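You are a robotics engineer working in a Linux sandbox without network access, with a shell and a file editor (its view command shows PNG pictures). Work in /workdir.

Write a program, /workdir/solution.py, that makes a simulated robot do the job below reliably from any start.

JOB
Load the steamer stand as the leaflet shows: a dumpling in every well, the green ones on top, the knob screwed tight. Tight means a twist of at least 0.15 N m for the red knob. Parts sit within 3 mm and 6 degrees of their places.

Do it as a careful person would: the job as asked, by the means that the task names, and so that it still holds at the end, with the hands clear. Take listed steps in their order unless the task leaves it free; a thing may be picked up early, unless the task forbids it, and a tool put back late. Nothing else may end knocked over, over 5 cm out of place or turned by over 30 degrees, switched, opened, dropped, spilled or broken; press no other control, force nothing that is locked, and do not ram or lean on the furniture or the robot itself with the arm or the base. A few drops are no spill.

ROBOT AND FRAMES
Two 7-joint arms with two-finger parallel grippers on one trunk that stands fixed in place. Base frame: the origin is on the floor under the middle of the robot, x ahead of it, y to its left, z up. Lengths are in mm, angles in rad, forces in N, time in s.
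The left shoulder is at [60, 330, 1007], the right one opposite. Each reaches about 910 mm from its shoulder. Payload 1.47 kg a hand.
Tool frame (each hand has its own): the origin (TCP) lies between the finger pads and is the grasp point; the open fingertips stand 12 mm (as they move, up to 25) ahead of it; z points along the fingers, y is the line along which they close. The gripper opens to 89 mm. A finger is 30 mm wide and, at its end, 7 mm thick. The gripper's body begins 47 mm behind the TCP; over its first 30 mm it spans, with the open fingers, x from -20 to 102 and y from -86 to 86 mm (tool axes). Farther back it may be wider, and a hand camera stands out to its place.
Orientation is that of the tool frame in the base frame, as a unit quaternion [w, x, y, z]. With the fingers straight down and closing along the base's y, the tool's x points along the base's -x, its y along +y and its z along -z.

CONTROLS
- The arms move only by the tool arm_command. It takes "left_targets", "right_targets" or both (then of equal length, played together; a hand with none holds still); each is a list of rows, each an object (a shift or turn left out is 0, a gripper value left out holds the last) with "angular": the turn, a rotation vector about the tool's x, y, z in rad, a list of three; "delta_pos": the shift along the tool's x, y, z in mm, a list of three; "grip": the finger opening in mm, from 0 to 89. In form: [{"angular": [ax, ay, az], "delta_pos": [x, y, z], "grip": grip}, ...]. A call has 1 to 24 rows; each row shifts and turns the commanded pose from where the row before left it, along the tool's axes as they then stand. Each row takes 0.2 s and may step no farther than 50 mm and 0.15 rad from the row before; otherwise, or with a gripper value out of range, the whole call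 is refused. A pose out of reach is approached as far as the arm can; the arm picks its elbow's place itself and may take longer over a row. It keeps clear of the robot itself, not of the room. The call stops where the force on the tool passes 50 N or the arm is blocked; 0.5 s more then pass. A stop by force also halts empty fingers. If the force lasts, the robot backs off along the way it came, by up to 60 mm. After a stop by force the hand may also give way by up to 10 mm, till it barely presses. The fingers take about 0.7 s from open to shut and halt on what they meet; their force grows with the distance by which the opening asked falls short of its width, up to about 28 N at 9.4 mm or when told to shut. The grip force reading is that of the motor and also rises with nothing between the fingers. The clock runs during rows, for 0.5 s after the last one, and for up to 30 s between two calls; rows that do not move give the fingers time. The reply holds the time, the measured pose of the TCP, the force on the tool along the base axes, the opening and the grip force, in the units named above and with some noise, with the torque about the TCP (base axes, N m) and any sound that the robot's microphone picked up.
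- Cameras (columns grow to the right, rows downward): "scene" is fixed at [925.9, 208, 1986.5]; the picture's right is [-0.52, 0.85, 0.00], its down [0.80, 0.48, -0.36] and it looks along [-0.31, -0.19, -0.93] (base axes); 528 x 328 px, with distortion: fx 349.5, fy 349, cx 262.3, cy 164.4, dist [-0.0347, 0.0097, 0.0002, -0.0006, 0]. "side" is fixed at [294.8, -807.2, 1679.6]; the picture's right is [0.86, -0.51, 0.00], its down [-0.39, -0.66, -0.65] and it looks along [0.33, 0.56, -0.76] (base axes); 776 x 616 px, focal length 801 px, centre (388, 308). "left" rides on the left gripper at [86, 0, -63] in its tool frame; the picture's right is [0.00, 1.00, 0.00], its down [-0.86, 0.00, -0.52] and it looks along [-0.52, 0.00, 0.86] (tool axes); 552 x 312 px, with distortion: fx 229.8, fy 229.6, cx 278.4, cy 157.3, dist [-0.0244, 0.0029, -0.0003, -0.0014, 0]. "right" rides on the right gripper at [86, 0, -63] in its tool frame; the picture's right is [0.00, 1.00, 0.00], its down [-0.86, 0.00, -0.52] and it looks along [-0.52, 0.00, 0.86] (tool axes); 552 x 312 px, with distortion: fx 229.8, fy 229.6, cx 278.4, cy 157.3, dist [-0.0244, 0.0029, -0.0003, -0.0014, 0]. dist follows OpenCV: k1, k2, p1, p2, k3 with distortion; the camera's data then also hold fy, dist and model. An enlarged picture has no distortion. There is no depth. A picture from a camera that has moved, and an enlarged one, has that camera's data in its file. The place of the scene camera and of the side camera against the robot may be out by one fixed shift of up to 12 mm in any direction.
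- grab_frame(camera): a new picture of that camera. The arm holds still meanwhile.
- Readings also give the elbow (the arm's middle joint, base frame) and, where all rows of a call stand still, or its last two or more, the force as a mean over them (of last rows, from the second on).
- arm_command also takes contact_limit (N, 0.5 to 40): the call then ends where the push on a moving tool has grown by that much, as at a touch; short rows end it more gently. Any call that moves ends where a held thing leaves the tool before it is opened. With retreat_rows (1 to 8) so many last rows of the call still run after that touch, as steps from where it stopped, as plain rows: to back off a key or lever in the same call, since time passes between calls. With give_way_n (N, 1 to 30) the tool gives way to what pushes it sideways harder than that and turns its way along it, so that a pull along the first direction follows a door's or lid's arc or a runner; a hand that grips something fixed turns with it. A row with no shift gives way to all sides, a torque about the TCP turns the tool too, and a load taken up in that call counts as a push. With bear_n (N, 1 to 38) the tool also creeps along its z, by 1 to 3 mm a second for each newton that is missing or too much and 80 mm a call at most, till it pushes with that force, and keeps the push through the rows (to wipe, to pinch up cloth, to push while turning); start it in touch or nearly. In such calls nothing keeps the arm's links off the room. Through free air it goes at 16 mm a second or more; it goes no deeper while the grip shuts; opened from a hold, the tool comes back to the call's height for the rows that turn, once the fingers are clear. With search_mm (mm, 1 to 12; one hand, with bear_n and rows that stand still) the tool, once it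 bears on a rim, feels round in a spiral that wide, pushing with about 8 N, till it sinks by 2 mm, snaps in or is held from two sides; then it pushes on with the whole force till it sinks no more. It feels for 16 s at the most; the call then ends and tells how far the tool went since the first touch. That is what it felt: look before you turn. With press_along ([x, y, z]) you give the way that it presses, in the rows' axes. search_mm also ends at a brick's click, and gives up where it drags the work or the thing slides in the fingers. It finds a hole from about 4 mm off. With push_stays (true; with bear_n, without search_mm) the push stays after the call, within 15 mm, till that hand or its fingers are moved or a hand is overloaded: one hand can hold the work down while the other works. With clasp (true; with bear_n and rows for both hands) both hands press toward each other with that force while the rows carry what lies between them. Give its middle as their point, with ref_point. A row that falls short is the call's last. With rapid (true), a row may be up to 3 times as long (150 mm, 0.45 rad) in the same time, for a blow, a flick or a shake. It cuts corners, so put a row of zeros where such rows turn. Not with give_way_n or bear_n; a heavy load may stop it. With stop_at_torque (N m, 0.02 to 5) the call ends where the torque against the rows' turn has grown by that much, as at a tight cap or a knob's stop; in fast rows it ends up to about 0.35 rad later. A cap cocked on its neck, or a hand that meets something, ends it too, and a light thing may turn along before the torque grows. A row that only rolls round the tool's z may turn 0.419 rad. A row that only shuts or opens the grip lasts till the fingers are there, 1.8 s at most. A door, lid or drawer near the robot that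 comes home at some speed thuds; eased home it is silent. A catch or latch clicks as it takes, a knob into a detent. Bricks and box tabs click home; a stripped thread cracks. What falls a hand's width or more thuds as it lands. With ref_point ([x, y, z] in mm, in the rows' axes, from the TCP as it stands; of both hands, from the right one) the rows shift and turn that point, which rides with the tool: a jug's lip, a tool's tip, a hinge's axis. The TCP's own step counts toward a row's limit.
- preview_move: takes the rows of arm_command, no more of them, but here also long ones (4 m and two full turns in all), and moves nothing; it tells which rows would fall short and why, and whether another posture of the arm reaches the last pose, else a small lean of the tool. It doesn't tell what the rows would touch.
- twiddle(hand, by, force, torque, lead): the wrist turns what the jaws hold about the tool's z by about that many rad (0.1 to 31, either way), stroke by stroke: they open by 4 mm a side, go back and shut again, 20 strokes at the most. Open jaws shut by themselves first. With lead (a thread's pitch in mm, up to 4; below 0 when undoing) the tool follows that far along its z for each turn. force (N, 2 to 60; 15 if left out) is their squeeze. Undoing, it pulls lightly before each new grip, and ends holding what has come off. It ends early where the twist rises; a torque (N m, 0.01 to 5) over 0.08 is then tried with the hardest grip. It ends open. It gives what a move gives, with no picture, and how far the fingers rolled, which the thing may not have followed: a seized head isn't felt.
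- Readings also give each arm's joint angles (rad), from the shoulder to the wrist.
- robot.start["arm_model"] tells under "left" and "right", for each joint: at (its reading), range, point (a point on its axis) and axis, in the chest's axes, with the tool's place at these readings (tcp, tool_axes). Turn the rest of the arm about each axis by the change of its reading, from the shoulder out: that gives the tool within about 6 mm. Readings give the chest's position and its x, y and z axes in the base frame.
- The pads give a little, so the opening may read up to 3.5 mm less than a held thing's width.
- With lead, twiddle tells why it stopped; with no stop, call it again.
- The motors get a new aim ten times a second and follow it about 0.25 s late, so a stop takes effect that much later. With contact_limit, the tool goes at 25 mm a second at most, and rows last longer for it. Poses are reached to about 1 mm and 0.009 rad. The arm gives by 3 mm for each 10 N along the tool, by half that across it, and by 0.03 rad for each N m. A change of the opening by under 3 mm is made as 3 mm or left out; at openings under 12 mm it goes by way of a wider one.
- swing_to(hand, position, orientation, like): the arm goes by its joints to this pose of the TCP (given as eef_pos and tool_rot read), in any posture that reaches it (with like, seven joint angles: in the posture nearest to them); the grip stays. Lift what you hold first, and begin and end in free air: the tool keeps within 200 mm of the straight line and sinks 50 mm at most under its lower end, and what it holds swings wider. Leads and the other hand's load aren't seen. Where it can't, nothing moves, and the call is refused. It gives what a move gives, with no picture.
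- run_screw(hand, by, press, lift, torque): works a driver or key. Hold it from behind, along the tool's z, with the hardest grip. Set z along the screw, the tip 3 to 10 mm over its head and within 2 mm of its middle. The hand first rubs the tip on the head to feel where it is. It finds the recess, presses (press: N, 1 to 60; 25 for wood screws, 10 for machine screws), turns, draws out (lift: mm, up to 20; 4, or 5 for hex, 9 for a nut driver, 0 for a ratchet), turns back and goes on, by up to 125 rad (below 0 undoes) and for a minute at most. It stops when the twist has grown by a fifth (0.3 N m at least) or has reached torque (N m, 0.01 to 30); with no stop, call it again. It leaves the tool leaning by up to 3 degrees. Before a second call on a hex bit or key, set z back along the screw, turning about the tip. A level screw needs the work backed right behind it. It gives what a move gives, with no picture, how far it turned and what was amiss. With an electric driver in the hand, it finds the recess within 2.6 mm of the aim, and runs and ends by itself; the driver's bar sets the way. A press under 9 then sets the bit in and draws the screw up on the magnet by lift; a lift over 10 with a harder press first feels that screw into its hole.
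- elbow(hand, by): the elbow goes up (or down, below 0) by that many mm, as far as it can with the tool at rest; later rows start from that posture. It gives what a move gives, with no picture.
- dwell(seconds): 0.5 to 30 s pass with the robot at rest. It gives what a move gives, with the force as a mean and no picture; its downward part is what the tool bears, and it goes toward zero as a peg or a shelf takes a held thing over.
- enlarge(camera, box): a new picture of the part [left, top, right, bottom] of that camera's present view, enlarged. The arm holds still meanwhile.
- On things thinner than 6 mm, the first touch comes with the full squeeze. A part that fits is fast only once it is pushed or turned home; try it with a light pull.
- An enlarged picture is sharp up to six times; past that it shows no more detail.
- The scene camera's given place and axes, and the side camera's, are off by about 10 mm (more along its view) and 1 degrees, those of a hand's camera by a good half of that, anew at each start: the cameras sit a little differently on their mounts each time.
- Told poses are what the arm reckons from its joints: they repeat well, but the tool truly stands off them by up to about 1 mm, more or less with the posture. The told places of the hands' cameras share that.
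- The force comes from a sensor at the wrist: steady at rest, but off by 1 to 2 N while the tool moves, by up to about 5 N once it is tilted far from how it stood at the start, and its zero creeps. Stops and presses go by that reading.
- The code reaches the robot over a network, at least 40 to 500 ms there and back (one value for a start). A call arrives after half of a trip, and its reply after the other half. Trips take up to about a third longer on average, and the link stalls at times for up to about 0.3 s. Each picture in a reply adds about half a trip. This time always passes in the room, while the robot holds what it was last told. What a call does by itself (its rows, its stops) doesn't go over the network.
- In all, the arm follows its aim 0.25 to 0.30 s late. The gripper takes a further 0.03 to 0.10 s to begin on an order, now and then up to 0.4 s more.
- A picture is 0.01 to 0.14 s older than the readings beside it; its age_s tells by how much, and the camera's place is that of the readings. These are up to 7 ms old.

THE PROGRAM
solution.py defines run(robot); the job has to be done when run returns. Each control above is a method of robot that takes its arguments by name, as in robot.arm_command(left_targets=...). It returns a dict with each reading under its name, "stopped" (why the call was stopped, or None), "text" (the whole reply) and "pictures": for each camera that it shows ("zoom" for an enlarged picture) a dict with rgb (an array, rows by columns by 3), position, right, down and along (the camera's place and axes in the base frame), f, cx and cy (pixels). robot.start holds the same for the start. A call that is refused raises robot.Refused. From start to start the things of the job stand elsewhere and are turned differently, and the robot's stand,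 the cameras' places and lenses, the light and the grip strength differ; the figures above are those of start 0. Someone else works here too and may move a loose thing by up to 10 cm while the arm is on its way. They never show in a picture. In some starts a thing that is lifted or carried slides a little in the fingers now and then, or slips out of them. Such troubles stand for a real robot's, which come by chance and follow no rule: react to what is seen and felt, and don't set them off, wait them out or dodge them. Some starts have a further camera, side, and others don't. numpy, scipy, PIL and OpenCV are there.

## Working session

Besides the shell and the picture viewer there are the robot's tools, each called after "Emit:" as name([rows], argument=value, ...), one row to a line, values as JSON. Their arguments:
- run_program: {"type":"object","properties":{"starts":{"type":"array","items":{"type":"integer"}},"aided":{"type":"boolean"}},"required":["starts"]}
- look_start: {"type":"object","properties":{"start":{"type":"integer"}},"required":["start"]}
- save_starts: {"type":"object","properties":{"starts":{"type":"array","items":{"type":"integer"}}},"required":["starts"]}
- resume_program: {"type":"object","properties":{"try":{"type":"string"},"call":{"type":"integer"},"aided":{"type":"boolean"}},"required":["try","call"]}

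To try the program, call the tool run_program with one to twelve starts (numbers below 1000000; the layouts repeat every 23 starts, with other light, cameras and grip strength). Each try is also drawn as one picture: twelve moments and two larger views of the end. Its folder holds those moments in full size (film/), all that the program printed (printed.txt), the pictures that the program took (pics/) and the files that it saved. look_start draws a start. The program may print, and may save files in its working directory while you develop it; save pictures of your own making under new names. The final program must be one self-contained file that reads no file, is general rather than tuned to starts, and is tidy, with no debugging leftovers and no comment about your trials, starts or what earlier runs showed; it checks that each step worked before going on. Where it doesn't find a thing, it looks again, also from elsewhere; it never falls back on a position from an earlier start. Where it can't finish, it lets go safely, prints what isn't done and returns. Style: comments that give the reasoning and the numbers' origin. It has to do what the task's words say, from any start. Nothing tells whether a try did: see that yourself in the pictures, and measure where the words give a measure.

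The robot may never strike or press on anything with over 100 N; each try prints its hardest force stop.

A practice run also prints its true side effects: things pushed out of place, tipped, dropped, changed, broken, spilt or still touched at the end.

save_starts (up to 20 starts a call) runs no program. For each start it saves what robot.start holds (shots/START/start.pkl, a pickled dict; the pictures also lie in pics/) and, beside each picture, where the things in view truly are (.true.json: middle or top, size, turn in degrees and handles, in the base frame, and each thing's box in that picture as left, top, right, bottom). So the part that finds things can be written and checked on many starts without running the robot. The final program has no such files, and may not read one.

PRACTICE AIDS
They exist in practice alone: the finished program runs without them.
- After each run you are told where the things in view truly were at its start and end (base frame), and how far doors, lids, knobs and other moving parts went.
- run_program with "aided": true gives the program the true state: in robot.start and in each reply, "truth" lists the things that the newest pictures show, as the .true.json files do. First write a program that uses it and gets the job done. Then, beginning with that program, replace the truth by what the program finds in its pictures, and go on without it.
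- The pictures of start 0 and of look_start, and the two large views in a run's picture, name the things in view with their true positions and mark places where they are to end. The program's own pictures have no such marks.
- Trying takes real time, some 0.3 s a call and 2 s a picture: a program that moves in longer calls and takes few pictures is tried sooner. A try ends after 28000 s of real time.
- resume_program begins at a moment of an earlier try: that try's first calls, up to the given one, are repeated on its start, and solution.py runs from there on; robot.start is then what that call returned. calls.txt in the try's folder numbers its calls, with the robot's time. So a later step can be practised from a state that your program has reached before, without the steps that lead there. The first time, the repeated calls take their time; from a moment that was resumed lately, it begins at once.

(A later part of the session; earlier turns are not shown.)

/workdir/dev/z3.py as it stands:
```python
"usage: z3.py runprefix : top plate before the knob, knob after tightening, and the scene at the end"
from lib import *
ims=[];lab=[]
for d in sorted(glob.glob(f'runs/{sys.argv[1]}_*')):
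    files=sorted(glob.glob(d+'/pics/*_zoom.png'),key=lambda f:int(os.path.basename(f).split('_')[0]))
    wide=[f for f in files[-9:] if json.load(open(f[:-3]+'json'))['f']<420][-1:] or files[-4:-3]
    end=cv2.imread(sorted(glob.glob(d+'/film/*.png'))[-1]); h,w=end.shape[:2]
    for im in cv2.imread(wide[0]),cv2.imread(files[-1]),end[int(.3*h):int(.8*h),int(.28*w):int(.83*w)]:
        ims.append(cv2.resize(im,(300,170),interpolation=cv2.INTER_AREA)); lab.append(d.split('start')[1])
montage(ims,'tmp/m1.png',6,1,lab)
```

```bash
cd /workdir && cat runs/046_start185/dbg.txt | cut -c1-420 | head -40; ls runs/046_start185 runs/046_start185/pics | head -80; sed -n 1,200p runs/046_start185/calls.txt | cut -c1-200 | sed -n 35,75p
```

```text
calib left [ 7.86 -1.97 -1.92] [-0.1   0.21 -0.43] 136 143 [ 86.5   -0.43 -63.32]
  tips (np.int64(10), np.int64(9), 136)
calib right [ 7.41 -3.22  5.88] [-0.16 -0.12  0.3 ] 94 110 [ 85.94  -0.14 -63.1 ]
  tips (np.int64(7), np.int64(10), 94)
calib right [ 7.87 -3.02  6.71] [-0.12 -0.49  0.31] 101 109 [ 85.73  -0.27 -63.34]
  tips (np.int64(8), np.int64(10), 101)
survey [577.77  89.92 775.  ] 20 [('wheat', [0.96, 0.96, 0.95, 0.93, 0.93, 0.91, 0.84, 0.78]), ('green', [0.95, 0.9, 0.86, 0.82]), ('short', [0.98, 0.8]), ('long ', [0.93, 0.85]), ('knob', [0.95]), ('plate', [102.0, 66.0, 64.0])]
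1 short spacer right [453.  41. 780.] tilt 0 pitch 40 [ 5.  0. 25.] ('final', np.float64(794.0), 0) mark -2.1 clock 123.2
  hover [ 0.54 -0.03 -0.03] 0.99 <[ 0.38  0.02 -0.03] 0 -97.0>
   settle [-0.53  0.22  0.06] 
  grip 19.6 28.3 err [-0.13  0.52  0.26]
  rim [ 1.17 -0.22 -0.03] 1.0 <[  0.95  -0.31 -78.03] 0 -90.0>
  rod [-0.3   0.21 -0.02] 0.95 [578.64  89.9  931.98]
  held [ 4.3   0.13 24.51] moved [ 0.03  0.13 -0.21] turn [-0.29 -0.12  0.24] 0.97 19.6 <[0.4  0.25 0.37] 0 -82.0>
   settle [-0.53 -0.36 -0.12] 
  enter [0. 0.] True [ -0.43  -0.06 -10.92] [-0.4 -0.4  1. ] [0.1 0.3]
  down [-0.73 -0.96  2.08] [-0.4 -0.4  1. ]
  seated [-0.44 -0.67 -0.45] 0.89 tilt 0.0 yaw 45.0 <[ 1.21  0.23 -0.45] 0 -85.0>
2 plate left [599. 254. 777.] tilt 0 pitch 0 [ 0.  72.  24.6] ('final', np.float64(811.5), 0) mark -0.4 clock 84.8
  hover [0.31 0.67 0.01] 24 <[-0.19  0.79  0.02] 0 -50.0>
   settle [-0.09  0.24 -1.72] [ 0.21 -0.86  0.48] [-0.19  0.44 -0.22] 
   !! left stopped in row 11 (left hand): the force on the tool changed by as much as was asked; the commanded pose now l [] [645.8 200.  810.7] [-0.3  0.4  0.2]
   !! left stopped in row 4 (left hand): the force on the tool changed by as much as was asked; the commanded pose now li [] [646.  199.9 810.5] [-0.4  0.1  0.2]
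!!! Step 2: the fingers met something on the way to the plate.
survey [577.5   89.52 775.  ] 20 [('wheat', [0.95, 0.96, 0.96, 0.93, 0.93, 0.91, 0.84, 0.78, 0.65, 0.64]), ('green', [0.95, 0.86, 0.9, 0.82]), ('short', [0.8]), ('long ', [0.93, 0.85]), ('knob', [0.95]), ('plate', [64.0, 108.0, 66.0])]
2 plate left [575. 237. 777.] tilt 0 pitch 0 [ 0.  72.  24.6] ('final', np.float64(811.5), 0) mark -0.1 clock 259.7
  hover [ 0.02 -0.12 -0.23] 24 <[-0.92  0.46 -0.03] 0 -50.0>
   settle [-0.36 -0.41 -0.02] 
  grip 6.3 27.7 err [-0.15 -0.26  0.48]
  rim [-0.52  0.39 -0.08] 0.99 <[ -1.03  -0.08 -78.08] 0 -90.0>
  rod [ 0.79  0.02 -0.  ] 0.86 [577.76  89.93 932.  ]
  held [-0.47 69.33 29.2 ] moved [-0.81 -2.4   7.02] turn [6.19 0.01 0.03] 24 5.9 <[-0.67  0.33 -0.74] 7 -90.0>
   settle [-0.38 -0.26 -0.02] 
  held [-0.43 68.88 29.09] moved [ 0.04 -0.44 -0.11] turn [0.15 0.04 0.01] 24 5.9 <[-0.25  0.21 -0.22] 0 -90.0>
  enter [0. 0.] True [ -0.18  -0.16 -10.82] [-0.4 -0.4 -1.3] [0. 0.]
  down [-0.28  0.64  1.18] [-0.2 -0.4 -1.6]
  seated [ 0.07  0.52 -0.48] 18 tilt 0.2 yaw 44.9 <[-0.17  0.45  0.02] 0 -90.0>
runs/046_start185:
calls.txt
dbg.txt
film
film.png
log.pkl
pics
printed.txt
solution.py

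runs/046_start185/pics:
000_left.json
000_left.png
000_right.json
000_right.png
000_scene.json
000_scene.png
000_side.json
000_side.png
012_zoom.json
012_zoom.png
014_zoom.json
014_zoom.png
015_zoom.json
015_zoom.png
018_zoom.json
018_zoom.png
023_zoom.json
023_zoom.png
025_zoom.json
025_zoom.png
026_zoom.json
026_zoom.png
030_zoom.json
030_zoom.png
032_zoom.json
032_zoom.png
033_zoom.json
033_zoom.png
036_zoom.json
036_zoom.png
041_zoom.json
041_zoom.png
042_zoom.json
042_zoom.png
044_zoom.json
044_zoom.png
045_zoom.json
045_zoom.png
048_zoom.json
048_zoom.png
049_zoom.json
049_zoom.png
051_zoom.json
051_zoom.png
054_zoom.json
054_zoom.png
057_zoom.json
057_zoom.png
061_zoom.json
061_zoom.png
063_zoom.json
063_zoom.png
066_zoom.json
066_zoom.png
069_zoom.json
069_zoom.png
074_zoom.json
074_zoom.png
076_zoom.json
076_zoom.png
078_zoom.json
078_zoom.png
079_zoom.json
079_zoom.png
082_zoom.json
082_zoom.png
083_zoom.json
083_zoom.png
085_zoom.json
35 56.1 s arm_command
36 56.4 s enlarge
37 56.9 s enlarge
38 59.2 s arm_command
39 59.5 s enlarge
40 60.0 s enlarge
41 62.1 s arm_command
42 62.4 s enlarge
43 64.8 s arm_command
44 65.1 s enlarge
45 67.4 s arm_command
46 68.9 s elbow
47 69.1 s enlarge
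48 71.5 s arm_command
49 72.8 s elbow
50 73.1 s enlarge
51 75.3 s arm_command
52 75.6 s enlarge
53 77.9 s arm_command
54 78.2 s enlarge
55 80.6 s arm_command
56 82.3 s elbow
57 82.6 s enlarge
58 84.8 s arm_command
59 85.9 s arm_command
60 89.7 s arm_command
61 89.9 s enlarge
62 90.4 s enlarge
63 92.8 s arm_command
64 93.1 s enlarge
65 93.5 s enlarge
66 95.9 s arm_command
67 96.2 s enlarge
68 96.6 s enlarge
69 98.8 s arm_command
70 99.1 s enlarge
71 101.5 s arm_command
72 101.7 s enlarge
73 104.1 s arm_command
74 105.2 s elbow
75 105.5 s enlarge
```

```bash
cd /workdir && grep -n "met something" -B60 -A25 src/g_job.py | sed -n 1,150p
```

```text
426-                dbg('  carry', arm.at, arm.force, arm.gap)  #DBG
427-                if free - arm.force[2] < 2:
428-                    raise Lost("the stand does not hang in the fingers")
429-            arm.line(end, step=2, rest=2)
430-        finally:
431-            arm.way_out = arm.p + 20 * UP
432-            self.shift_stand(arm.p)
433-        arm.grip(ROD_GRIP.opening)
434-        self.withdraw(arm)
435-
436-    def make_room(self, kind):
437-        """Carry the stand to the nearest free place from which it lets the hand at a part of this kind."""
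438-        for shift in (shift for length in (50, 90, 130) for shift in self.rng.permutation(ring(length, 12))):
439-            way = np.linspace(self.stand.centre, self.stand.centre + shift, 14)
440-            if self.table.inset(way[-1]) > PLATE.radius and self.rod_grasp(shift) and all(
441-                    apart(way, t.centre).min() >= min(apart(way[0], t.centre), PLATE.radius + t.kind.radius + 5)
442-                    for t in self.loose):
443-                moved = [t.carried(shift, np.eye(3)) for t in (self.stand, *self.load)]
444-                for thing in self.stock(kind):
445-                    room = Room(self.table, moved + [t for t in self.loose if t is not thing])
446-                    if self.best_plan(thing, self.spare_goals(thing, True), 4, room):
447-                        dbg('make room', shift, thing.centre)  #DBG
448-                        self.home, thing.moves = self.stand, 0
449-                        return self.carry_stand(way[-1])
450-        for thing in self.stock(kind):
451-            thing.sure = kind is PLATE
452-        raise Lost(f"no {kind.name} can be reached")
453-
454-    def put_stand_back(self):
455-        if self.home and apart(self.home.centre, self.stand.centre) > 10:
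456-            self.carry_stand(self.home.centre)
457-        self.home = None
458-
459-    # ---- handling ----
460-    def pick(self, plan):
461-        arm, thing, (p, R) = plan.arm, plan.thing, plan.pick
462-        kind, grip = thing.kind, plan.hold.grip
463-        self.plan, arm.jaws = plan, grip
464-        self.make_way(arm)
465-        self.travel(arm, p - BACK * plan.way, R, grip.opening)
466-        view = self.snap(arm, thing.centre, kind.radius + 14)
467-        if kind is PLATE:
468-            fit = fit_vents([view], thing, (5, 5, 1, 2, 5))
469-            found = fit.match >= 8
470-        else:
471-            fit = fit_part(view, thing, 6)
472-            found = fit.match > 0.3       # a neighbour may hide a third of it
473-        dbg('  hover', fit.centre - thing.centre, round(fit.match, 2), off(fit)); LOG.append(('fit', 'hover', [view.n], pack(fit)))  #DBG
474-        if not found:
475-            self.strike_off(thing)
476-        shift = fit.centre - thing.centre
477-        thing = self.swap(thing, replace(fit, match=thing.match, misses=thing.misses + 1))
478-        p, arm.way_out = p + shift, arm.p + shift
479-        if self.room(thing).clearance(arm, p[None], R[None], hand_boxes(grip.opening))[0] < -2:
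480-            raise Trouble(f"no room for the fingers at the {kind.name}")
481-        arm.follow([arm.way_out, p - 30 * plan.way], [R, R], step=25, rest=1)
482-        arm.settle()
483-        if not arm.creep(p):
484-            if np.linalg.norm(arm.at - p) > 2:
485-                thing.sure = kind is PLATE
486:                raise Lost(f"the fingers met something on the way to the {kind.name}")
487-            arm.line(arm.at - plan.way, rest=1)
488-        arm.grip(grip.closed)
489-        dbg('  grip', arm.gap, arm.squeeze, 'err', arm.at - p)  #DBG
490-        arm.held = thing.seen_from(arm.at, arm.at_R)
491-        if kind is not PLATE:      # the pads centre it, and square it up
492-            axis = unit(arm.held.axis * ([0, 1, 0] if plan.hold.endwise else [1, 0, 1]))
493-            flip = kind in SPACERS and (plan.R @ axis) @ plan.goal.axis < 0
494-            arm.held = replace(arm.held, centre=arm.held.centre * [1, 0, 1], frame=swing(-axis if flip else axis))
495-        if not arm.grips():
496-            arm.held = None
497-            raise Lost(f"the fingers missed the {kind.name}")
498-        self.loose.remove(thing)
499-        arm.way_out = p - (BACK if kind is PLATE else LOW) * plan.way       # a plate's far edge droops by 20 mm
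500-        self.withdraw(arm, step=12)
501-
502-    def withdraw(self, arm, step=25):
503-        if arm.way_out is not None:
504-            arm.line(arm.way_out, step=step, rest=2)
505-            arm.way_out = None
506-
507-    def let_go(self, arm):
508-        """Draw back from work that was broken off, taking nothing along but a part that is known to be held."""
509-        if arm.held is None and arm.way_out is not None:
510-            arm.grip(max(arm.opening, arm.jaws.opening))
511-        self.withdraw(arm)
```

Emit:
run_program(starts=[195,196,197,198,199,200,201,202,203,204])

```text
start 195: the program ran to its end; ended at 1465 s after 796 calls; force stops 0; side effects: none; picture: runs/047_start195/film.png
truly, at the start (base frame, mm): steamer stand middle [628.0, -10.0, 853.0], turned -90.0 degrees; short spacer middle [547.0, -129.0, 780.0], turned 6.0 degrees; steamer plate middle [603.0, 514.0, 777.0], turned 151.0 degrees; wheat dumpling middle [680.0, -201.0, 783.0], turned 73.0 degrees; wheat dumpling middle [609.0, -341.0, 783.0], turned 71.0 degrees; wheat dumpling middle [537.0, -201.0, 783.0], turned 104.0 degrees; wheat dumpling middle [676.0, -268.0, 783.0], turned 137.0 degrees; long spacer middle [498.0, -135.0, 788.0], turned 162.0 degrees; steamer plate middle [566.0, 302.0, 777.0], turned -70.0 degrees; wheat dumpling middle [512.0, -443.0, 783.0], turned 116.0 degrees; wheat dumpling middle [540.0, -270.0, 783.0], turned -154.0 degrees; wheat dumpling middle [614.0, -178.0, 783.0], turned -142.0 degrees; wheat dumpling middle [516.0, -24.0, 783.0], turned 31.0 degrees; long spacer middle [725.0, -72.0, 788.0], turned 142.0 degrees; steamer plate middle [650.0, 154.0, 777.0], turned -50.0 degrees; spinach dumpling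 middle [536.0, -336.0, 783.0], turned -81.0 degrees
truly, at the end (base frame, mm): steamer stand middle [628.0, -10.0, 853.0], turned -95.0 degrees; short spacer middle [627.0, -10.0, 914.0], turned -39.0 degrees; steamer plate middle [628.0, -10.0, 903.0], turned 85.0 degrees; wheat dumpling middle [595.0, -37.0, 821.0], turned 94.0 degrees; wheat dumpling middle [600.0, 23.0, 867.0], turned 102.0 degrees; wheat dumpling middle [600.0, 23.0, 821.0], turned 120.0 degrees; wheat dumpling middle [661.0, 18.0, 867.0], turned 157.0 degrees; long spacer middle [628.0, -10.0, 830.0], turned 151.0 degrees; steamer plate middle [628.0, -10.0, 857.0], turned -95.0 degrees; wheat dumpling middle [596.0, -38.0, 867.0], turned 152.0 degrees; wheat dumpling middle [657.0, -43.0, 867.0], turned -153.0 degrees; wheat dumpling middle [655.0, -42.0, 821.0], turned -136.0 degrees; wheat dumpling middle [659.0, 18.0, 821.0], turned 47.0 degrees; long spacer middle [627.0, -10.0, 876.0], turned 111.0 degrees; steamer plate middle [627.0, -9.0, 811.0], turned -95.0 degrees; spinach dumpling middle [656.0, -44.0, 913.0], turned -66.0 degrees
The stand is loaded and its knob is tight.

start 196: the program ran to its end; ended at 1496 s after 819 calls; force stops 0; side effects: none; picture: runs/047_start196/film.png
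truly, at the start (base frame, mm): steamer stand middle [578.0, -10.0, 853.0], turned -90.0 degrees; short spacer middle [514.0, -118.0, 780.0], turned -106.0 degrees; steamer plate middle [600.0, 450.0, 777.0], turned -90.0 degrees; wheat dumpling middle [465.0, -409.0, 783.0], turned 167.0 degrees; wheat dumpling middle [522.0, -489.0, 779.0], turned 173.0 degrees; wheat dumpling middle [450.0, -250.0, 783.0], turned 66.0 degrees; wheat dumpling middle [650.0, -467.0, 783.0], turned -79.0 degrees; long spacer middle [467.0, 147.0, 788.0], turned 173.0 degrees; steamer plate middle [516.0, 302.0, 777.0], turned -70.0 degrees; wheat dumpling middle [627.0, -244.0, 783.0], turned 30.0 degrees; wheat dumpling middle [694.0, -349.0, 778.0], turned 94.0 degrees; wheat dumpling middle [481.0, -169.0, 783.0], turned 120.0 degrees; wheat dumpling middle [545.0, -194.0, 783.0], turned 168.0 degrees; long spacer middle [594.0, -338.0, 788.0], turned 77.0 degrees; steamer plate middle [600.0, 154.0, 777.0], turned -50.0 degrees; spinach dumpling middle [486.0, -336.0, 783.0], turned -81.0 degrees
truly, at the end (base frame, mm): steamer stand middle [580.0, -11.0, 853.0], turned -90.0 degrees; short spacer middle [580.0, -11.0, 792.0], turned -96.0 degrees; steamer plate middle [580.0, -11.0, 903.0], turned 179.0 degrees; wheat dumpling middle [611.0, 19.0, 867.0], turned -153.0 degrees; wheat dumpling middle [550.0, -40.0, 821.0], turned 85.0 degrees; wheat dumpling middle [610.0, -41.0, 867.0], turned -24.0 degrees; long spacer middle [579.0, -11.0, 830.0], turned 158.0 degrees; steamer plate middle [580.0, -11.0, 857.0], turned -91.0 degrees; wheat dumpling middle [550.0, 20.0, 821.0], turned 54.0 degrees; wheat dumpling middle [550.0, 21.0, 867.0], turned 95.0 degrees; wheat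 dumpling middle [611.0, 19.0, 821.0], turned 95.0 degrees; wheat dumpling middle [609.0, -41.0, 821.0], turned 178.0 degrees; long spacer middle [580.0, -11.0, 876.0], turned 110.0 degrees; steamer plate middle [580.0, -11.0, 811.0], turned -91.0 degrees; spinach dumpling middle [550.0, 20.0, 913.0], turned -46.0 degrees; spinach dumpling middle [549.0, -41.0, 913.0], turned -162.0 degrees
The stand is loaded and its knob is tight.

start 197: the program ran to its end; ended at 1359 s after 843 calls; force stops 0; side effects: none; picture: runs/047_start197/film.png
truly, at the start (base frame, mm): steamer stand middle [578.0, -10.0, 853.0], turned -90.0 degrees; short spacer middle [457.0, -188.0, 780.0], turned 85.0 degrees; steamer plate middle [600.0, 450.0, 777.0], turned -90.0 degrees; wheat dumpling middle [678.0, -15.0, 783.0], turned -4.0 degrees; wheat dumpling middle [493.0, -491.0, 779.0], turned -113.0 degrees; wheat dumpling middle [462.0, -49.0, 783.0], turned -108.0 degrees; wheat dumpling middle [619.0, -180.0, 783.0], turned 143.0 degrees; long spacer middle [564.0, -329.0, 788.0], turned -160.0 degrees; steamer plate middle [516.0, 302.0, 777.0], turned -70.0 degrees; wheat dumpling middle [573.0, -450.0, 783.0], turned 61.0 degrees; wheat dumpling middle [490.0, -270.0, 783.0], turned -154.0 degrees; wheat dumpling middle [629.0, -337.0, 783.0], turned -145.0 degrees; wheat dumpling middle [521.0, -192.0, 783.0], turned -153.0 degrees; long spacer middle [671.0, -194.0, 788.0], turned -97.0 degrees; steamer plate middle [600.0, 154.0, 777.0], turned -50.0 degrees; spinach dumpling middle [486.0, -336.0, 783.0], turned -81.0 degrees
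truly, at the end (base frame, mm): steamer stand middle [580.0, -10.0, 853.0], turned -92.0 degrees; short spacer middle [580.0, -11.0, 792.0], turned 97.0 degrees; steamer plate middle [580.0, -11.0, 903.0], turned 178.0 degrees; wheat dumpling middle [609.0, -41.0, 867.0], turned -46.0 degrees; wheat dumpling middle [548.0, -39.0, 867.0], turned -51.0 degrees; wheat dumpling middle [611.0, 20.0, 821.0], turned -105.0 degrees; wheat dumpling middle [609.0, -41.0, 821.0], turned 151.0 degrees; long spacer middle [580.0, -10.0, 876.0], turned -145.0 degrees; steamer plate middle [580.0, -10.0, 857.0], turned -93.0 degrees; wheat dumpling middle [612.0, 19.0, 867.0], turned 99.0 degrees; wheat dumpling middle [551.0, 22.0, 867.0], turned -152.0 degrees; wheat dumpling middle [549.0, -38.0, 821.0], turned -112.0 degrees; wheat dumpling middle [551.0, 22.0, 821.0], turned -150.0 degrees; long spacer middle [580.0, -10.0, 830.0], turned -80.0 degrees; steamer plate middle [580.0, -10.0, 811.0], turned -92.0 degrees; spinach dumpling middle [611.0, 18.0, 913.0], turned -28.0 degrees
Step 6: the fingers missed the wheat dumpling.
The stand is loaded and its knob is tight.

start 198: the program ran to its end; ended at 1615 s after 920 calls; force stops 0; side effects: none; picture: runs/047_start198/film.png
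truly, at the start (base frame, mm): steamer stand middle [628.0, -10.0, 853.0], turned -90.0 degrees; short spacer middle [518.0, -120.0, 780.0], turned -90.0 degrees; steamer plate middle [729.0, 506.0, 777.0], turned 76.0 degrees; wheat dumpling middle [512.0, -180.0, 783.0], turned -70.0 degrees; wheat dumpling middle [609.0, -341.0, 783.0], turned 71.0 degrees; wheat dumpling middle [615.0, -191.0, 783.0], turned -76.0 degrees; wheat dumpling middle [676.0, -268.0, 783.0], turned 137.0 degrees; long spacer middle [608.0, -120.0, 788.0], turned -90.0 degrees; steamer plate middle [566.0, 302.0, 777.0], turned -70.0 degrees; wheat dumpling middle [618.0, -430.0, 783.0], turned 107.0 degrees; wheat dumpling middle [523.0, -42.0, 783.0], turned -21.0 degrees; wheat dumpling middle [679.0, -337.0, 783.0], turned -145.0 degrees; wheat dumpling middle [743.0, -255.0, 779.0], turned 2.0 degrees; long spacer middle [543.0, -262.0, 788.0], turned 68.0 degrees; steamer plate middle [650.0, 154.0, 777.0], turned -50.0 degrees; spinach dumpling middle [536.0, -336.0, 783.0], turned -81.0 degrees
truly, at the end (base frame, mm): steamer stand middle [628.0, -9.0, 853.0], turned -98.0 degrees; short spacer middle [629.0, -9.0, 792.0], turned -98.0 degrees; steamer plate middle [629.0, -9.0, 903.0], turned -9.0 degrees; wheat dumpling middle [602.0, 26.0, 821.0], turned -74.0 degrees; wheat dumpling middle [604.0, 25.0, 867.0], turned -145.0 degrees; wheat dumpling middle [654.0, -43.0, 821.0], turned -74.0 degrees; wheat dumpling middle [594.0, -34.0, 821.0], turned 155.0 degrees; long spacer middle [628.0, -8.0, 876.0], turned 14.0 degrees; steamer plate middle [629.0, -9.0, 857.0], turned -99.0 degrees; wheat dumpling middle [654.0, -43.0, 867.0], turned 149.0 degrees; wheat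 dumpling middle [663.0, 18.0, 821.0], turned -24.0 degrees; wheat dumpling middle [664.0, 17.0, 867.0], turned -124.0 degrees; wheat dumpling middle [594.0, -35.0, 867.0], turned 5.0 degrees; long spacer middle [629.0, -9.0, 830.0], turned 79.0 degrees; steamer plate middle [628.0, -9.0, 811.0], turned -98.0 degrees; spinach dumpling middle [654.0, -44.0, 913.0], turned -69.0 degrees
Step 7: a part slipped out of the fingers.
Step 11: a part slipped out of the fingers.
The stand is loaded and its knob is tight.

start 199: the program ran to its end; ended at 1515 s after 875 calls; force stops 0; side effects: none; picture: runs/047_start199/film.png
truly, at the start (base frame, mm): steamer stand middle [628.0, -60.0, 853.0], turned -90.0 degrees; short spacer middle [543.0, -200.0, 780.0], turned -49.0 degrees; steamer plate middle [689.0, 474.0, 777.0], turned 81.0 degrees; wheat dumpling middle [726.0, -320.0, 783.0], turned 46.0 degrees; wheat dumpling middle [609.0, -391.0, 783.0], turned 71.0 degrees; wheat dumpling middle [537.0, -251.0, 783.0], turned 104.0 degrees; wheat dumpling middle [698.0, -386.0, 783.0], turned -99.0 degrees; long spacer middle [499.0, 83.0, 788.0], turned -37.0 degrees; steamer plate middle [566.0, 252.0, 777.0], turned -70.0 degrees; wheat dumpling middle [518.0, -531.0, 779.0], turned 102.0 degrees; wheat dumpling middle [540.0, -320.0, 783.0], turned -154.0 degrees; wheat dumpling middle [514.0, -93.0, 783.0], turned 7.0 degrees; wheat dumpling middle [636.0, -234.0, 783.0], turned 13.0 degrees; long spacer middle [653.0, -170.0, 788.0], turned -90.0 degrees; steamer plate middle [650.0, 104.0, 777.0], turned -50.0 degrees; spinach dumpling middle [536.0, -386.0, 783.0], turned -81.0 degrees
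truly, at the end (base frame, mm): steamer stand middle [627.0, -61.0, 853.0], turned -95.0 degrees; short spacer middle [627.0, -61.0, 914.0], turned -30.0 degrees; steamer plate middle [628.0, -61.0, 903.0], turned -6.0 degrees; wheat dumpling middle [600.0, -27.0, 867.0], turned 63.0 degrees; wheat dumpling middle [661.0, -33.0, 867.0], turned 137.0 degrees; wheat dumpling middle [655.0, -94.0, 821.0], turned 139.0 degrees; wheat dumpling middle [594.0, -89.0, 821.0], turned -63.0 degrees; long spacer middle [628.0, -61.0, 876.0], turned -57.0 degrees; steamer plate middle [627.0, -61.0, 857.0], turned -96.0 degrees; wheat dumpling middle [595.0, -89.0, 867.0], turned 99.0 degrees; wheat dumpling middle [599.0, -28.0, 821.0], turned -119.0 degrees; wheat dumpling middle [655.0, -94.0, 867.0], turned 42.0 degrees; wheat dumpling middle [661.0, -33.0, 821.0], turned 4.0 degrees; long spacer middle [627.0, -61.0, 830.0], turned -87.0 degrees; steamer plate middle [627.0, -61.0, 811.0], turned -96.0 degrees; spinach dumpling middle [661.0, -34.0, 913.0], turned -61.0 degrees
Step 3: the fingers missed the wheat dumpling.
Step 6: a part slipped out of the fingers.
The stand is loaded and its knob is tight.

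start 200: the program ran to its end; ended at 1462 s after 726 calls; force stops 0; side effects: none; picture: runs/047_start200/film.png
truly, at the start (base frame, mm): steamer stand middle [628.0, -10.0, 853.0], turned -90.0 degrees; short spacer middle [717.0, -76.0, 780.0], turned 83.0 degrees; steamer plate middle [643.0, 515.0, 777.0], turned -96.0 degrees; wheat dumpling middle [537.0, -261.0, 783.0], turned 96.0 degrees; wheat dumpling middle [744.0, -465.0, 778.0], turned -170.0 degrees; wheat dumpling middle [743.0, -257.0, 778.0], turned 97.0 degrees; wheat dumpling middle [597.0, -272.0, 783.0], turned 39.0 degrees; long spacer middle [517.0, -63.0, 788.0], turned -17.0 degrees; steamer plate middle [566.0, 302.0, 777.0], turned -70.0 degrees; wheat dumpling middle [663.0, -207.0, 783.0], turned 151.0 degrees; wheat dumpling middle [628.0, -113.0, 783.0], turned 95.0 degrees; wheat dumpling middle [679.0, -337.0, 783.0], turned -145.0 degrees; wheat dumpling middle [533.0, -170.0, 783.0], turned -85.0 degrees; long spacer middle [730.0, -38.0, 788.0], turned 146.0 degrees; steamer plate middle [650.0, 154.0, 777.0], turned -50.0 degrees; spinach dumpling middle [520.0, -352.0, 783.0], turned -157.0 degrees
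truly, at the end (base frame, mm): steamer stand middle [628.0, -10.0, 853.0], turned -91.0 degrees; short spacer middle [629.0, -10.0, 792.0], turned 94.0 degrees; steamer plate middle [628.0, -10.0, 903.0], turned 179.0 degrees; wheat dumpling middle [659.0, 18.0, 867.0], turned 120.0 degrees; wheat dumpling middle [598.0, -40.0, 867.0], turned -168.0 degrees; wheat dumpling middle [598.0, 20.0, 867.0], turned -174.0 degrees; wheat dumpling middle [597.0, -39.0, 821.0], turned 57.0 degrees; long spacer middle [628.0, -11.0, 830.0], turned -23.0 degrees; steamer plate middle [628.0, -11.0, 857.0], turned -91.0 degrees; wheat dumpling middle [598.0, 21.0, 821.0], turned 174.0 degrees; wheat dumpling middle [658.0, 19.0, 821.0], turned 39.0 degrees; wheat dumpling middle [658.0, -42.0, 867.0], turned -112.0 degrees; wheat dumpling middle [657.0, -41.0, 821.0], turned -76.0 degrees; long spacer middle [628.0, -11.0, 876.0], turned 106.0 degrees; steamer plate middle [628.0, -10.0, 811.0], turned -91.0 degrees; spinach dumpling middle [657.0, -40.0, 913.0], turned -124.0 degrees
The stand is loaded and its knob is tight.

start 201: the program ran to its end; ended at 1156 s after 668 calls; force stops 0; side effects: none; picture: runs/047_start201/film.png
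truly, at the start (base frame, mm): steamer stand middle [628.0, -10.0, 853.0], turned -90.0 degrees; short spacer middle [502.0, 121.0, 780.0], turned -7.0 degrees; steamer plate middle [596.0, 511.0, 777.0], turned 146.0 degrees; wheat dumpling middle [672.0, -182.0, 783.0], turned 93.0 degrees; wheat dumpling middle [636.0, -466.0, 783.0], turned -177.0 degrees; wheat dumpling middle [537.0, -201.0, 783.0], turned 104.0 degrees; wheat dumpling middle [676.0, -268.0, 783.0], turned 137.0 degrees; long spacer middle [580.0, -143.0, 788.0], turned 27.0 degrees; steamer plate middle [566.0, 302.0, 777.0], turned -70.0 degrees; wheat dumpling middle [597.0, -336.0, 783.0], turned -93.0 degrees; wheat dumpling middle [540.0, -270.0, 783.0], turned -154.0 degrees; wheat dumpling middle [679.0, -337.0, 783.0], turned -145.0 degrees; wheat dumpling middle [609.0, -196.0, 783.0], turned -101.0 degrees; long spacer middle [653.0, -120.0, 788.0], turned -90.0 degrees; steamer plate middle [650.0, 154.0, 777.0], turned -50.0 degrees; spinach dumpling middle [536.0, -336.0, 783.0], turned -81.0 degrees
truly, at the end (base frame, mm): steamer stand middle [631.0, -10.0, 853.0], turned -91.0 degrees; short spacer middle [631.0, -10.0, 914.0], turned -26.0 degrees; steamer plate middle [631.0, -11.0, 903.0], turned 89.0 degrees; wheat dumpling middle [662.0, 19.0, 821.0], turned 71.0 degrees; wheat dumpling middle [599.0, -41.0, 867.0], turned -143.0 degrees; wheat dumpling middle [660.0, -42.0, 821.0], turned 113.0 degrees; wheat dumpling middle [602.0, 20.0, 821.0], turned 162.0 degrees; long spacer middle [631.0, -11.0, 876.0], turned 36.0 degrees; steamer plate middle [631.0, -11.0, 857.0], turned -91.0 degrees; wheat dumpling middle [601.0, 20.0, 867.0], turned -59.0 degrees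; wheat dumpling middle [601.0, -41.0, 821.0], turned -99.0 degrees; wheat dumpling middle [663.0, 19.0, 867.0], turned -117.0 degrees; wheat dumpling middle [661.0, -41.0, 867.0], turned -92.0 degrees; long spacer middle [631.0, -10.0, 830.0], turned 113.0 degrees; steamer plate middle [631.0, -11.0, 811.0], turned -91.0 degrees; spinach dumpling middle [661.0, 19.0, 913.0], turned -57.0 degrees
The stand is loaded and its knob is tight.

start 202: the program ran to its end; ended at 1858 s after 1094 calls; force stops 0; side effects: none; picture: runs/047_start202/film.png
truly, at the start (base frame, mm): steamer stand middle [622.0, 47.0, 853.0], turned -90.0 degrees; short spacer middle [627.0, -47.0, 780.0], turned 164.0 degrees; steamer plate middle [594.0, 546.0, 777.0], turned -179.0 degrees; wheat dumpling middle [780.0, -14.0, 774.0], turned -24.0 degrees; wheat dumpling middle [737.0, -183.0, 778.0], turned -8.0 degrees; wheat dumpling middle [531.0, -144.0, 783.0], turned 104.0 degrees; wheat dumpling middle [670.0, -211.0, 783.0], turned 137.0 degrees; long spacer middle [594.0, -339.0, 788.0], turned 99.0 degrees; steamer plate middle [559.0, 359.0, 777.0], turned -70.0 degrees; wheat dumpling middle [597.0, -395.0, 783.0], turned -62.0 degrees; wheat dumpling middle [534.0, -213.0, 783.0], turned -154.0 degrees; wheat dumpling middle [673.0, -280.0, 783.0], turned -145.0 degrees; wheat dumpling middle [639.0, -120.0, 783.0], turned 156.0 degrees; long spacer middle [594.0, -269.0, 788.0], turned 155.0 degrees; steamer plate middle [643.0, 211.0, 777.0], turned -50.0 degrees; spinach dumpling middle [528.0, -426.0, 778.0], turned -96.0 degrees
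truly, at the end (base frame, mm): steamer stand middle [622.0, 47.0, 853.0], turned -91.0 degrees; short spacer middle [622.0, 48.0, 792.0], turned 148.0 degrees; steamer plate middle [622.0, 48.0, 903.0], turned 179.0 degrees; wheat dumpling middle [590.0, 17.0, 867.0], turned 28.0 degrees; wheat dumpling middle [591.0, 78.0, 867.0], turned -26.0 degrees; wheat dumpling middle [651.0, 16.0, 821.0], turned 114.0 degrees; wheat dumpling middle [653.0, 77.0, 821.0], turned 110.0 degrees; long spacer middle [621.0, 48.0, 876.0], turned 125.0 degrees; steamer plate middle [622.0, 47.0, 857.0], turned -91.0 degrees; wheat dumpling middle [591.0, 80.0, 821.0], turned -23.0 degrees; wheat dumpling middle [653.0, 77.0, 867.0], turned 117.0 degrees; wheat dumpling middle [590.0, 18.0, 821.0], turned -121.0 degrees; wheat dumpling middle [653.0, 16.0, 867.0], turned -159.0 degrees; long spacer middle [622.0, 48.0, 830.0], turned 180.0 degrees; steamer plate middle [621.0, 48.0, 811.0], turned -91.0 degrees; spinach dumpling middle [592.0, 79.0, 913.0], turned -32.0 degrees
Step 3: the fingers missed the wheat dumpling.
Step 5: the wheat dumpling is not in the fingers as it should be.
Step 8: a part slipped out of the fingers.
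The stand is loaded and its knob is tight.

start 203: the program ran to its end; ended at 2164 s after 1164 calls; force stops 0; side effects: none; picture: runs/047_start203/film.png
truly, at the start (base frame, mm): steamer stand middle [628.0, -10.0, 853.0], turned -90.0 degrees; short spacer middle [719.0, -360.0, 780.0], turned -5.0 degrees; steamer plate middle [692.0, 509.0, 777.0], turned 175.0 degrees; wheat dumpling middle [677.0, -188.0, 783.0], turned -51.0 degrees; wheat dumpling middle [515.0, -266.0, 783.0], turned -35.0 degrees; wheat dumpling middle [523.0, -188.0, 783.0], turned 31.0 degrees; wheat dumpling middle [599.0, -332.0, 783.0], turned -67.0 degrees; long spacer middle [523.0, -72.0, 788.0], turned 155.0 degrees; steamer plate middle [566.0, 302.0, 777.0], turned -70.0 degrees; wheat dumpling middle [655.0, -483.0, 778.0], turned 95.0 degrees; wheat dumpling middle [608.0, -415.0, 783.0], turned 168.0 degrees; wheat dumpling middle [745.0, -413.0, 778.0], turned 9.0 degrees; wheat dumpling middle [609.0, -196.0, 783.0], turned -101.0 degrees; long spacer middle [523.0, 1.0, 788.0], turned -30.0 degrees; steamer plate middle [650.0, 154.0, 777.0], turned -50.0 degrees; spinach dumpling middle [536.0, -336.0, 783.0], turned -81.0 degrees
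truly, at the end (base frame, mm): steamer stand middle [628.0, -9.0, 853.0], turned -90.0 degrees; short spacer middle [628.0, -10.0, 792.0], turned 39.0 degrees; steamer plate middle [692.0, 509.0, 777.0], turned 175.0 degrees; wheat dumpling middle [659.0, 22.0, 821.0], turned -65.0 degrees; wheat dumpling middle [659.0, 22.0, 867.0], turned -9.0 degrees; wheat dumpling middle [598.0, -38.0, 822.0], turned 41.0 degrees; wheat dumpling middle [599.0, -332.0, 783.0], turned -67.0 degrees; long spacer middle [523.0, -72.0, 788.0], turned 155.0 degrees; steamer plate middle [628.0, -9.0, 857.0], turned -90.0 degrees; wheat dumpling middle [655.0, -483.0, 778.0], turned 96.0 degrees; wheat dumpling middle [598.0, 22.0, 821.0], turned -157.0 degrees; wheat dumpling middle [527.0, 64.0, 783.0], turned 16.0 degrees; wheat dumpling middle [658.0, -38.0, 821.0], turned -76.0 degrees; long spacer middle [628.0, -9.0, 830.0], turned -23.0 degrees; steamer plate middle [628.0, -9.0, 811.0], turned -90.0 degrees; spinach dumpling middle [536.0, -336.0, 783.0], turned -81.0 degrees
Step 1: the fingers missed the short spacer.
Not finished: the wheat dumpling could not be put on.
Still to go on: wheat dumpling, wheat dumpling, wheat dumpling, long spacer, plate, green dumpling, green dumpling, green dumpling, green dumpling, short spacer, knob.

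start 204: the program ran to its end; ended at 1414 s after 812 calls; force stops 0; side effects: none; picture: runs/047_start204/film.png
truly, at the start (base frame, mm): steamer stand middle [578.0, 90.0, 853.0], turned -90.0 degrees; short spacer middle [479.0, 33.0, 780.0], turned -136.0 degrees; steamer plate middle [652.0, 599.0, 777.0], turned -172.0 degrees; wheat dumpling middle [630.0, -101.0, 783.0], turned 73.0 degrees; wheat dumpling middle [456.0, -367.0, 783.0], turned -70.0 degrees; wheat dumpling middle [456.0, 106.0, 783.0], turned 79.0 degrees; wheat dumpling middle [626.0, -168.0, 783.0], turned 137.0 degrees; long spacer middle [578.0, -44.0, 788.0], turned -67.0 degrees; steamer plate middle [516.0, 402.0, 777.0], turned -70.0 degrees; wheat dumpling middle [582.0, -249.0, 783.0], turned -164.0 degrees; wheat dumpling middle [486.0, -208.0, 783.0], turned 113.0 degrees; wheat dumpling middle [652.0, -251.0, 783.0], turned 25.0 degrees; wheat dumpling middle [449.0, 210.0, 783.0], turned 81.0 degrees; long spacer middle [471.0, 161.0, 788.0], turned 158.0 degrees; steamer plate middle [600.0, 254.0, 777.0], turned -50.0 degrees; spinach dumpling middle [466.0, -285.0, 783.0], turned 121.0 degrees
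truly, at the end (base frame, mm): steamer stand middle [578.0, 90.0, 853.0], turned -96.0 degrees; short spacer middle [578.0, 90.0, 792.0], turned -137.0 degrees; steamer plate middle [578.0, 90.0, 903.0], turned 84.0 degrees; wheat dumpling middle [545.0, 63.0, 867.0], turned 26.0 degrees; wheat dumpling middle [551.0, 124.0, 867.0], turned -36.0 degrees; wheat dumpling middle [605.0, 57.0, 821.0], turned 68.0 degrees; wheat dumpling middle [544.0, 63.0, 821.0], turned 151.0 degrees; long spacer middle [578.0, 90.0, 876.0], turned -48.0 degrees; steamer plate middle [578.0, 90.0, 857.0], turned -96.0 degrees; wheat dumpling middle [605.0, 56.0, 867.0], turned -150.0 degrees; wheat dumpling middle [550.0, 123.0, 821.0], turned 132.0 degrees; wheat dumpling middle [612.0, 117.0, 867.0], turned 48.0 degrees; wheat dumpling middle [611.0, 116.0, 821.0], turned 48.0 degrees; long spacer middle [578.0, 90.0, 830.0], turned 141.0 degrees; steamer plate middle [577.0, 90.0, 811.0], turned -6.0 degrees; spinach dumpling middle [605.0, 57.0, 913.0], turned 111.0 degrees
Step 5: a wheat dumpling is not where it was.
The stand is loaded and its knob is tight.
```

```bash
cd /workdir && python3 dev/z3.py 047 && cat runs/047_start203/printed.txt && wc -l runs/047_start203/calls.txt && cat dev/z2.py
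```

```text
Step 1: the fingers missed the short spacer.
Not finished: the wheat dumpling could not be put on.
Still to go on: wheat dumpling, wheat dumpling, wheat dumpling, long spacer, plate, green dumpling, green dumpling, green dumpling, green dumpling, short spacer, knob.
1164 runs/047_start203/calls.txt
"usage: z2.py run t0 t1 [every] : the program's pictures between two clock times"
from lib import *
d=rundir(sys.argv[1]); t0,t1=map(float,sys.argv[2:4])
calls=[l.split() for l in open(d+'/calls.txt')]; E=[(int(c[0]),float(c[1])) for c in calls if c[3]=='enlarge']
files=sorted(glob.glob(d+'/pics/*_zoom.png'),key=lambda f:int(os.path.basename(f).split('_')[0]))
print(len(E),len(files)); ims=[];lab=[]
for (n,t),f in zip(E,files):
    if t0<=t<=t1:
        j=json.load(open(f[:-3]+'json')); print(n,t,os.path.basename(f),j['position'],j['f'])
        ims.append(cv2.resize(cv2.imread(f),(320,181),interpolation=cv2.INTER_AREA)); lab.append(f"{os.path.basename(f)[:3]} {t:.0f}s")
montage(ims,'tmp/m1.png',6,1,lab)
```

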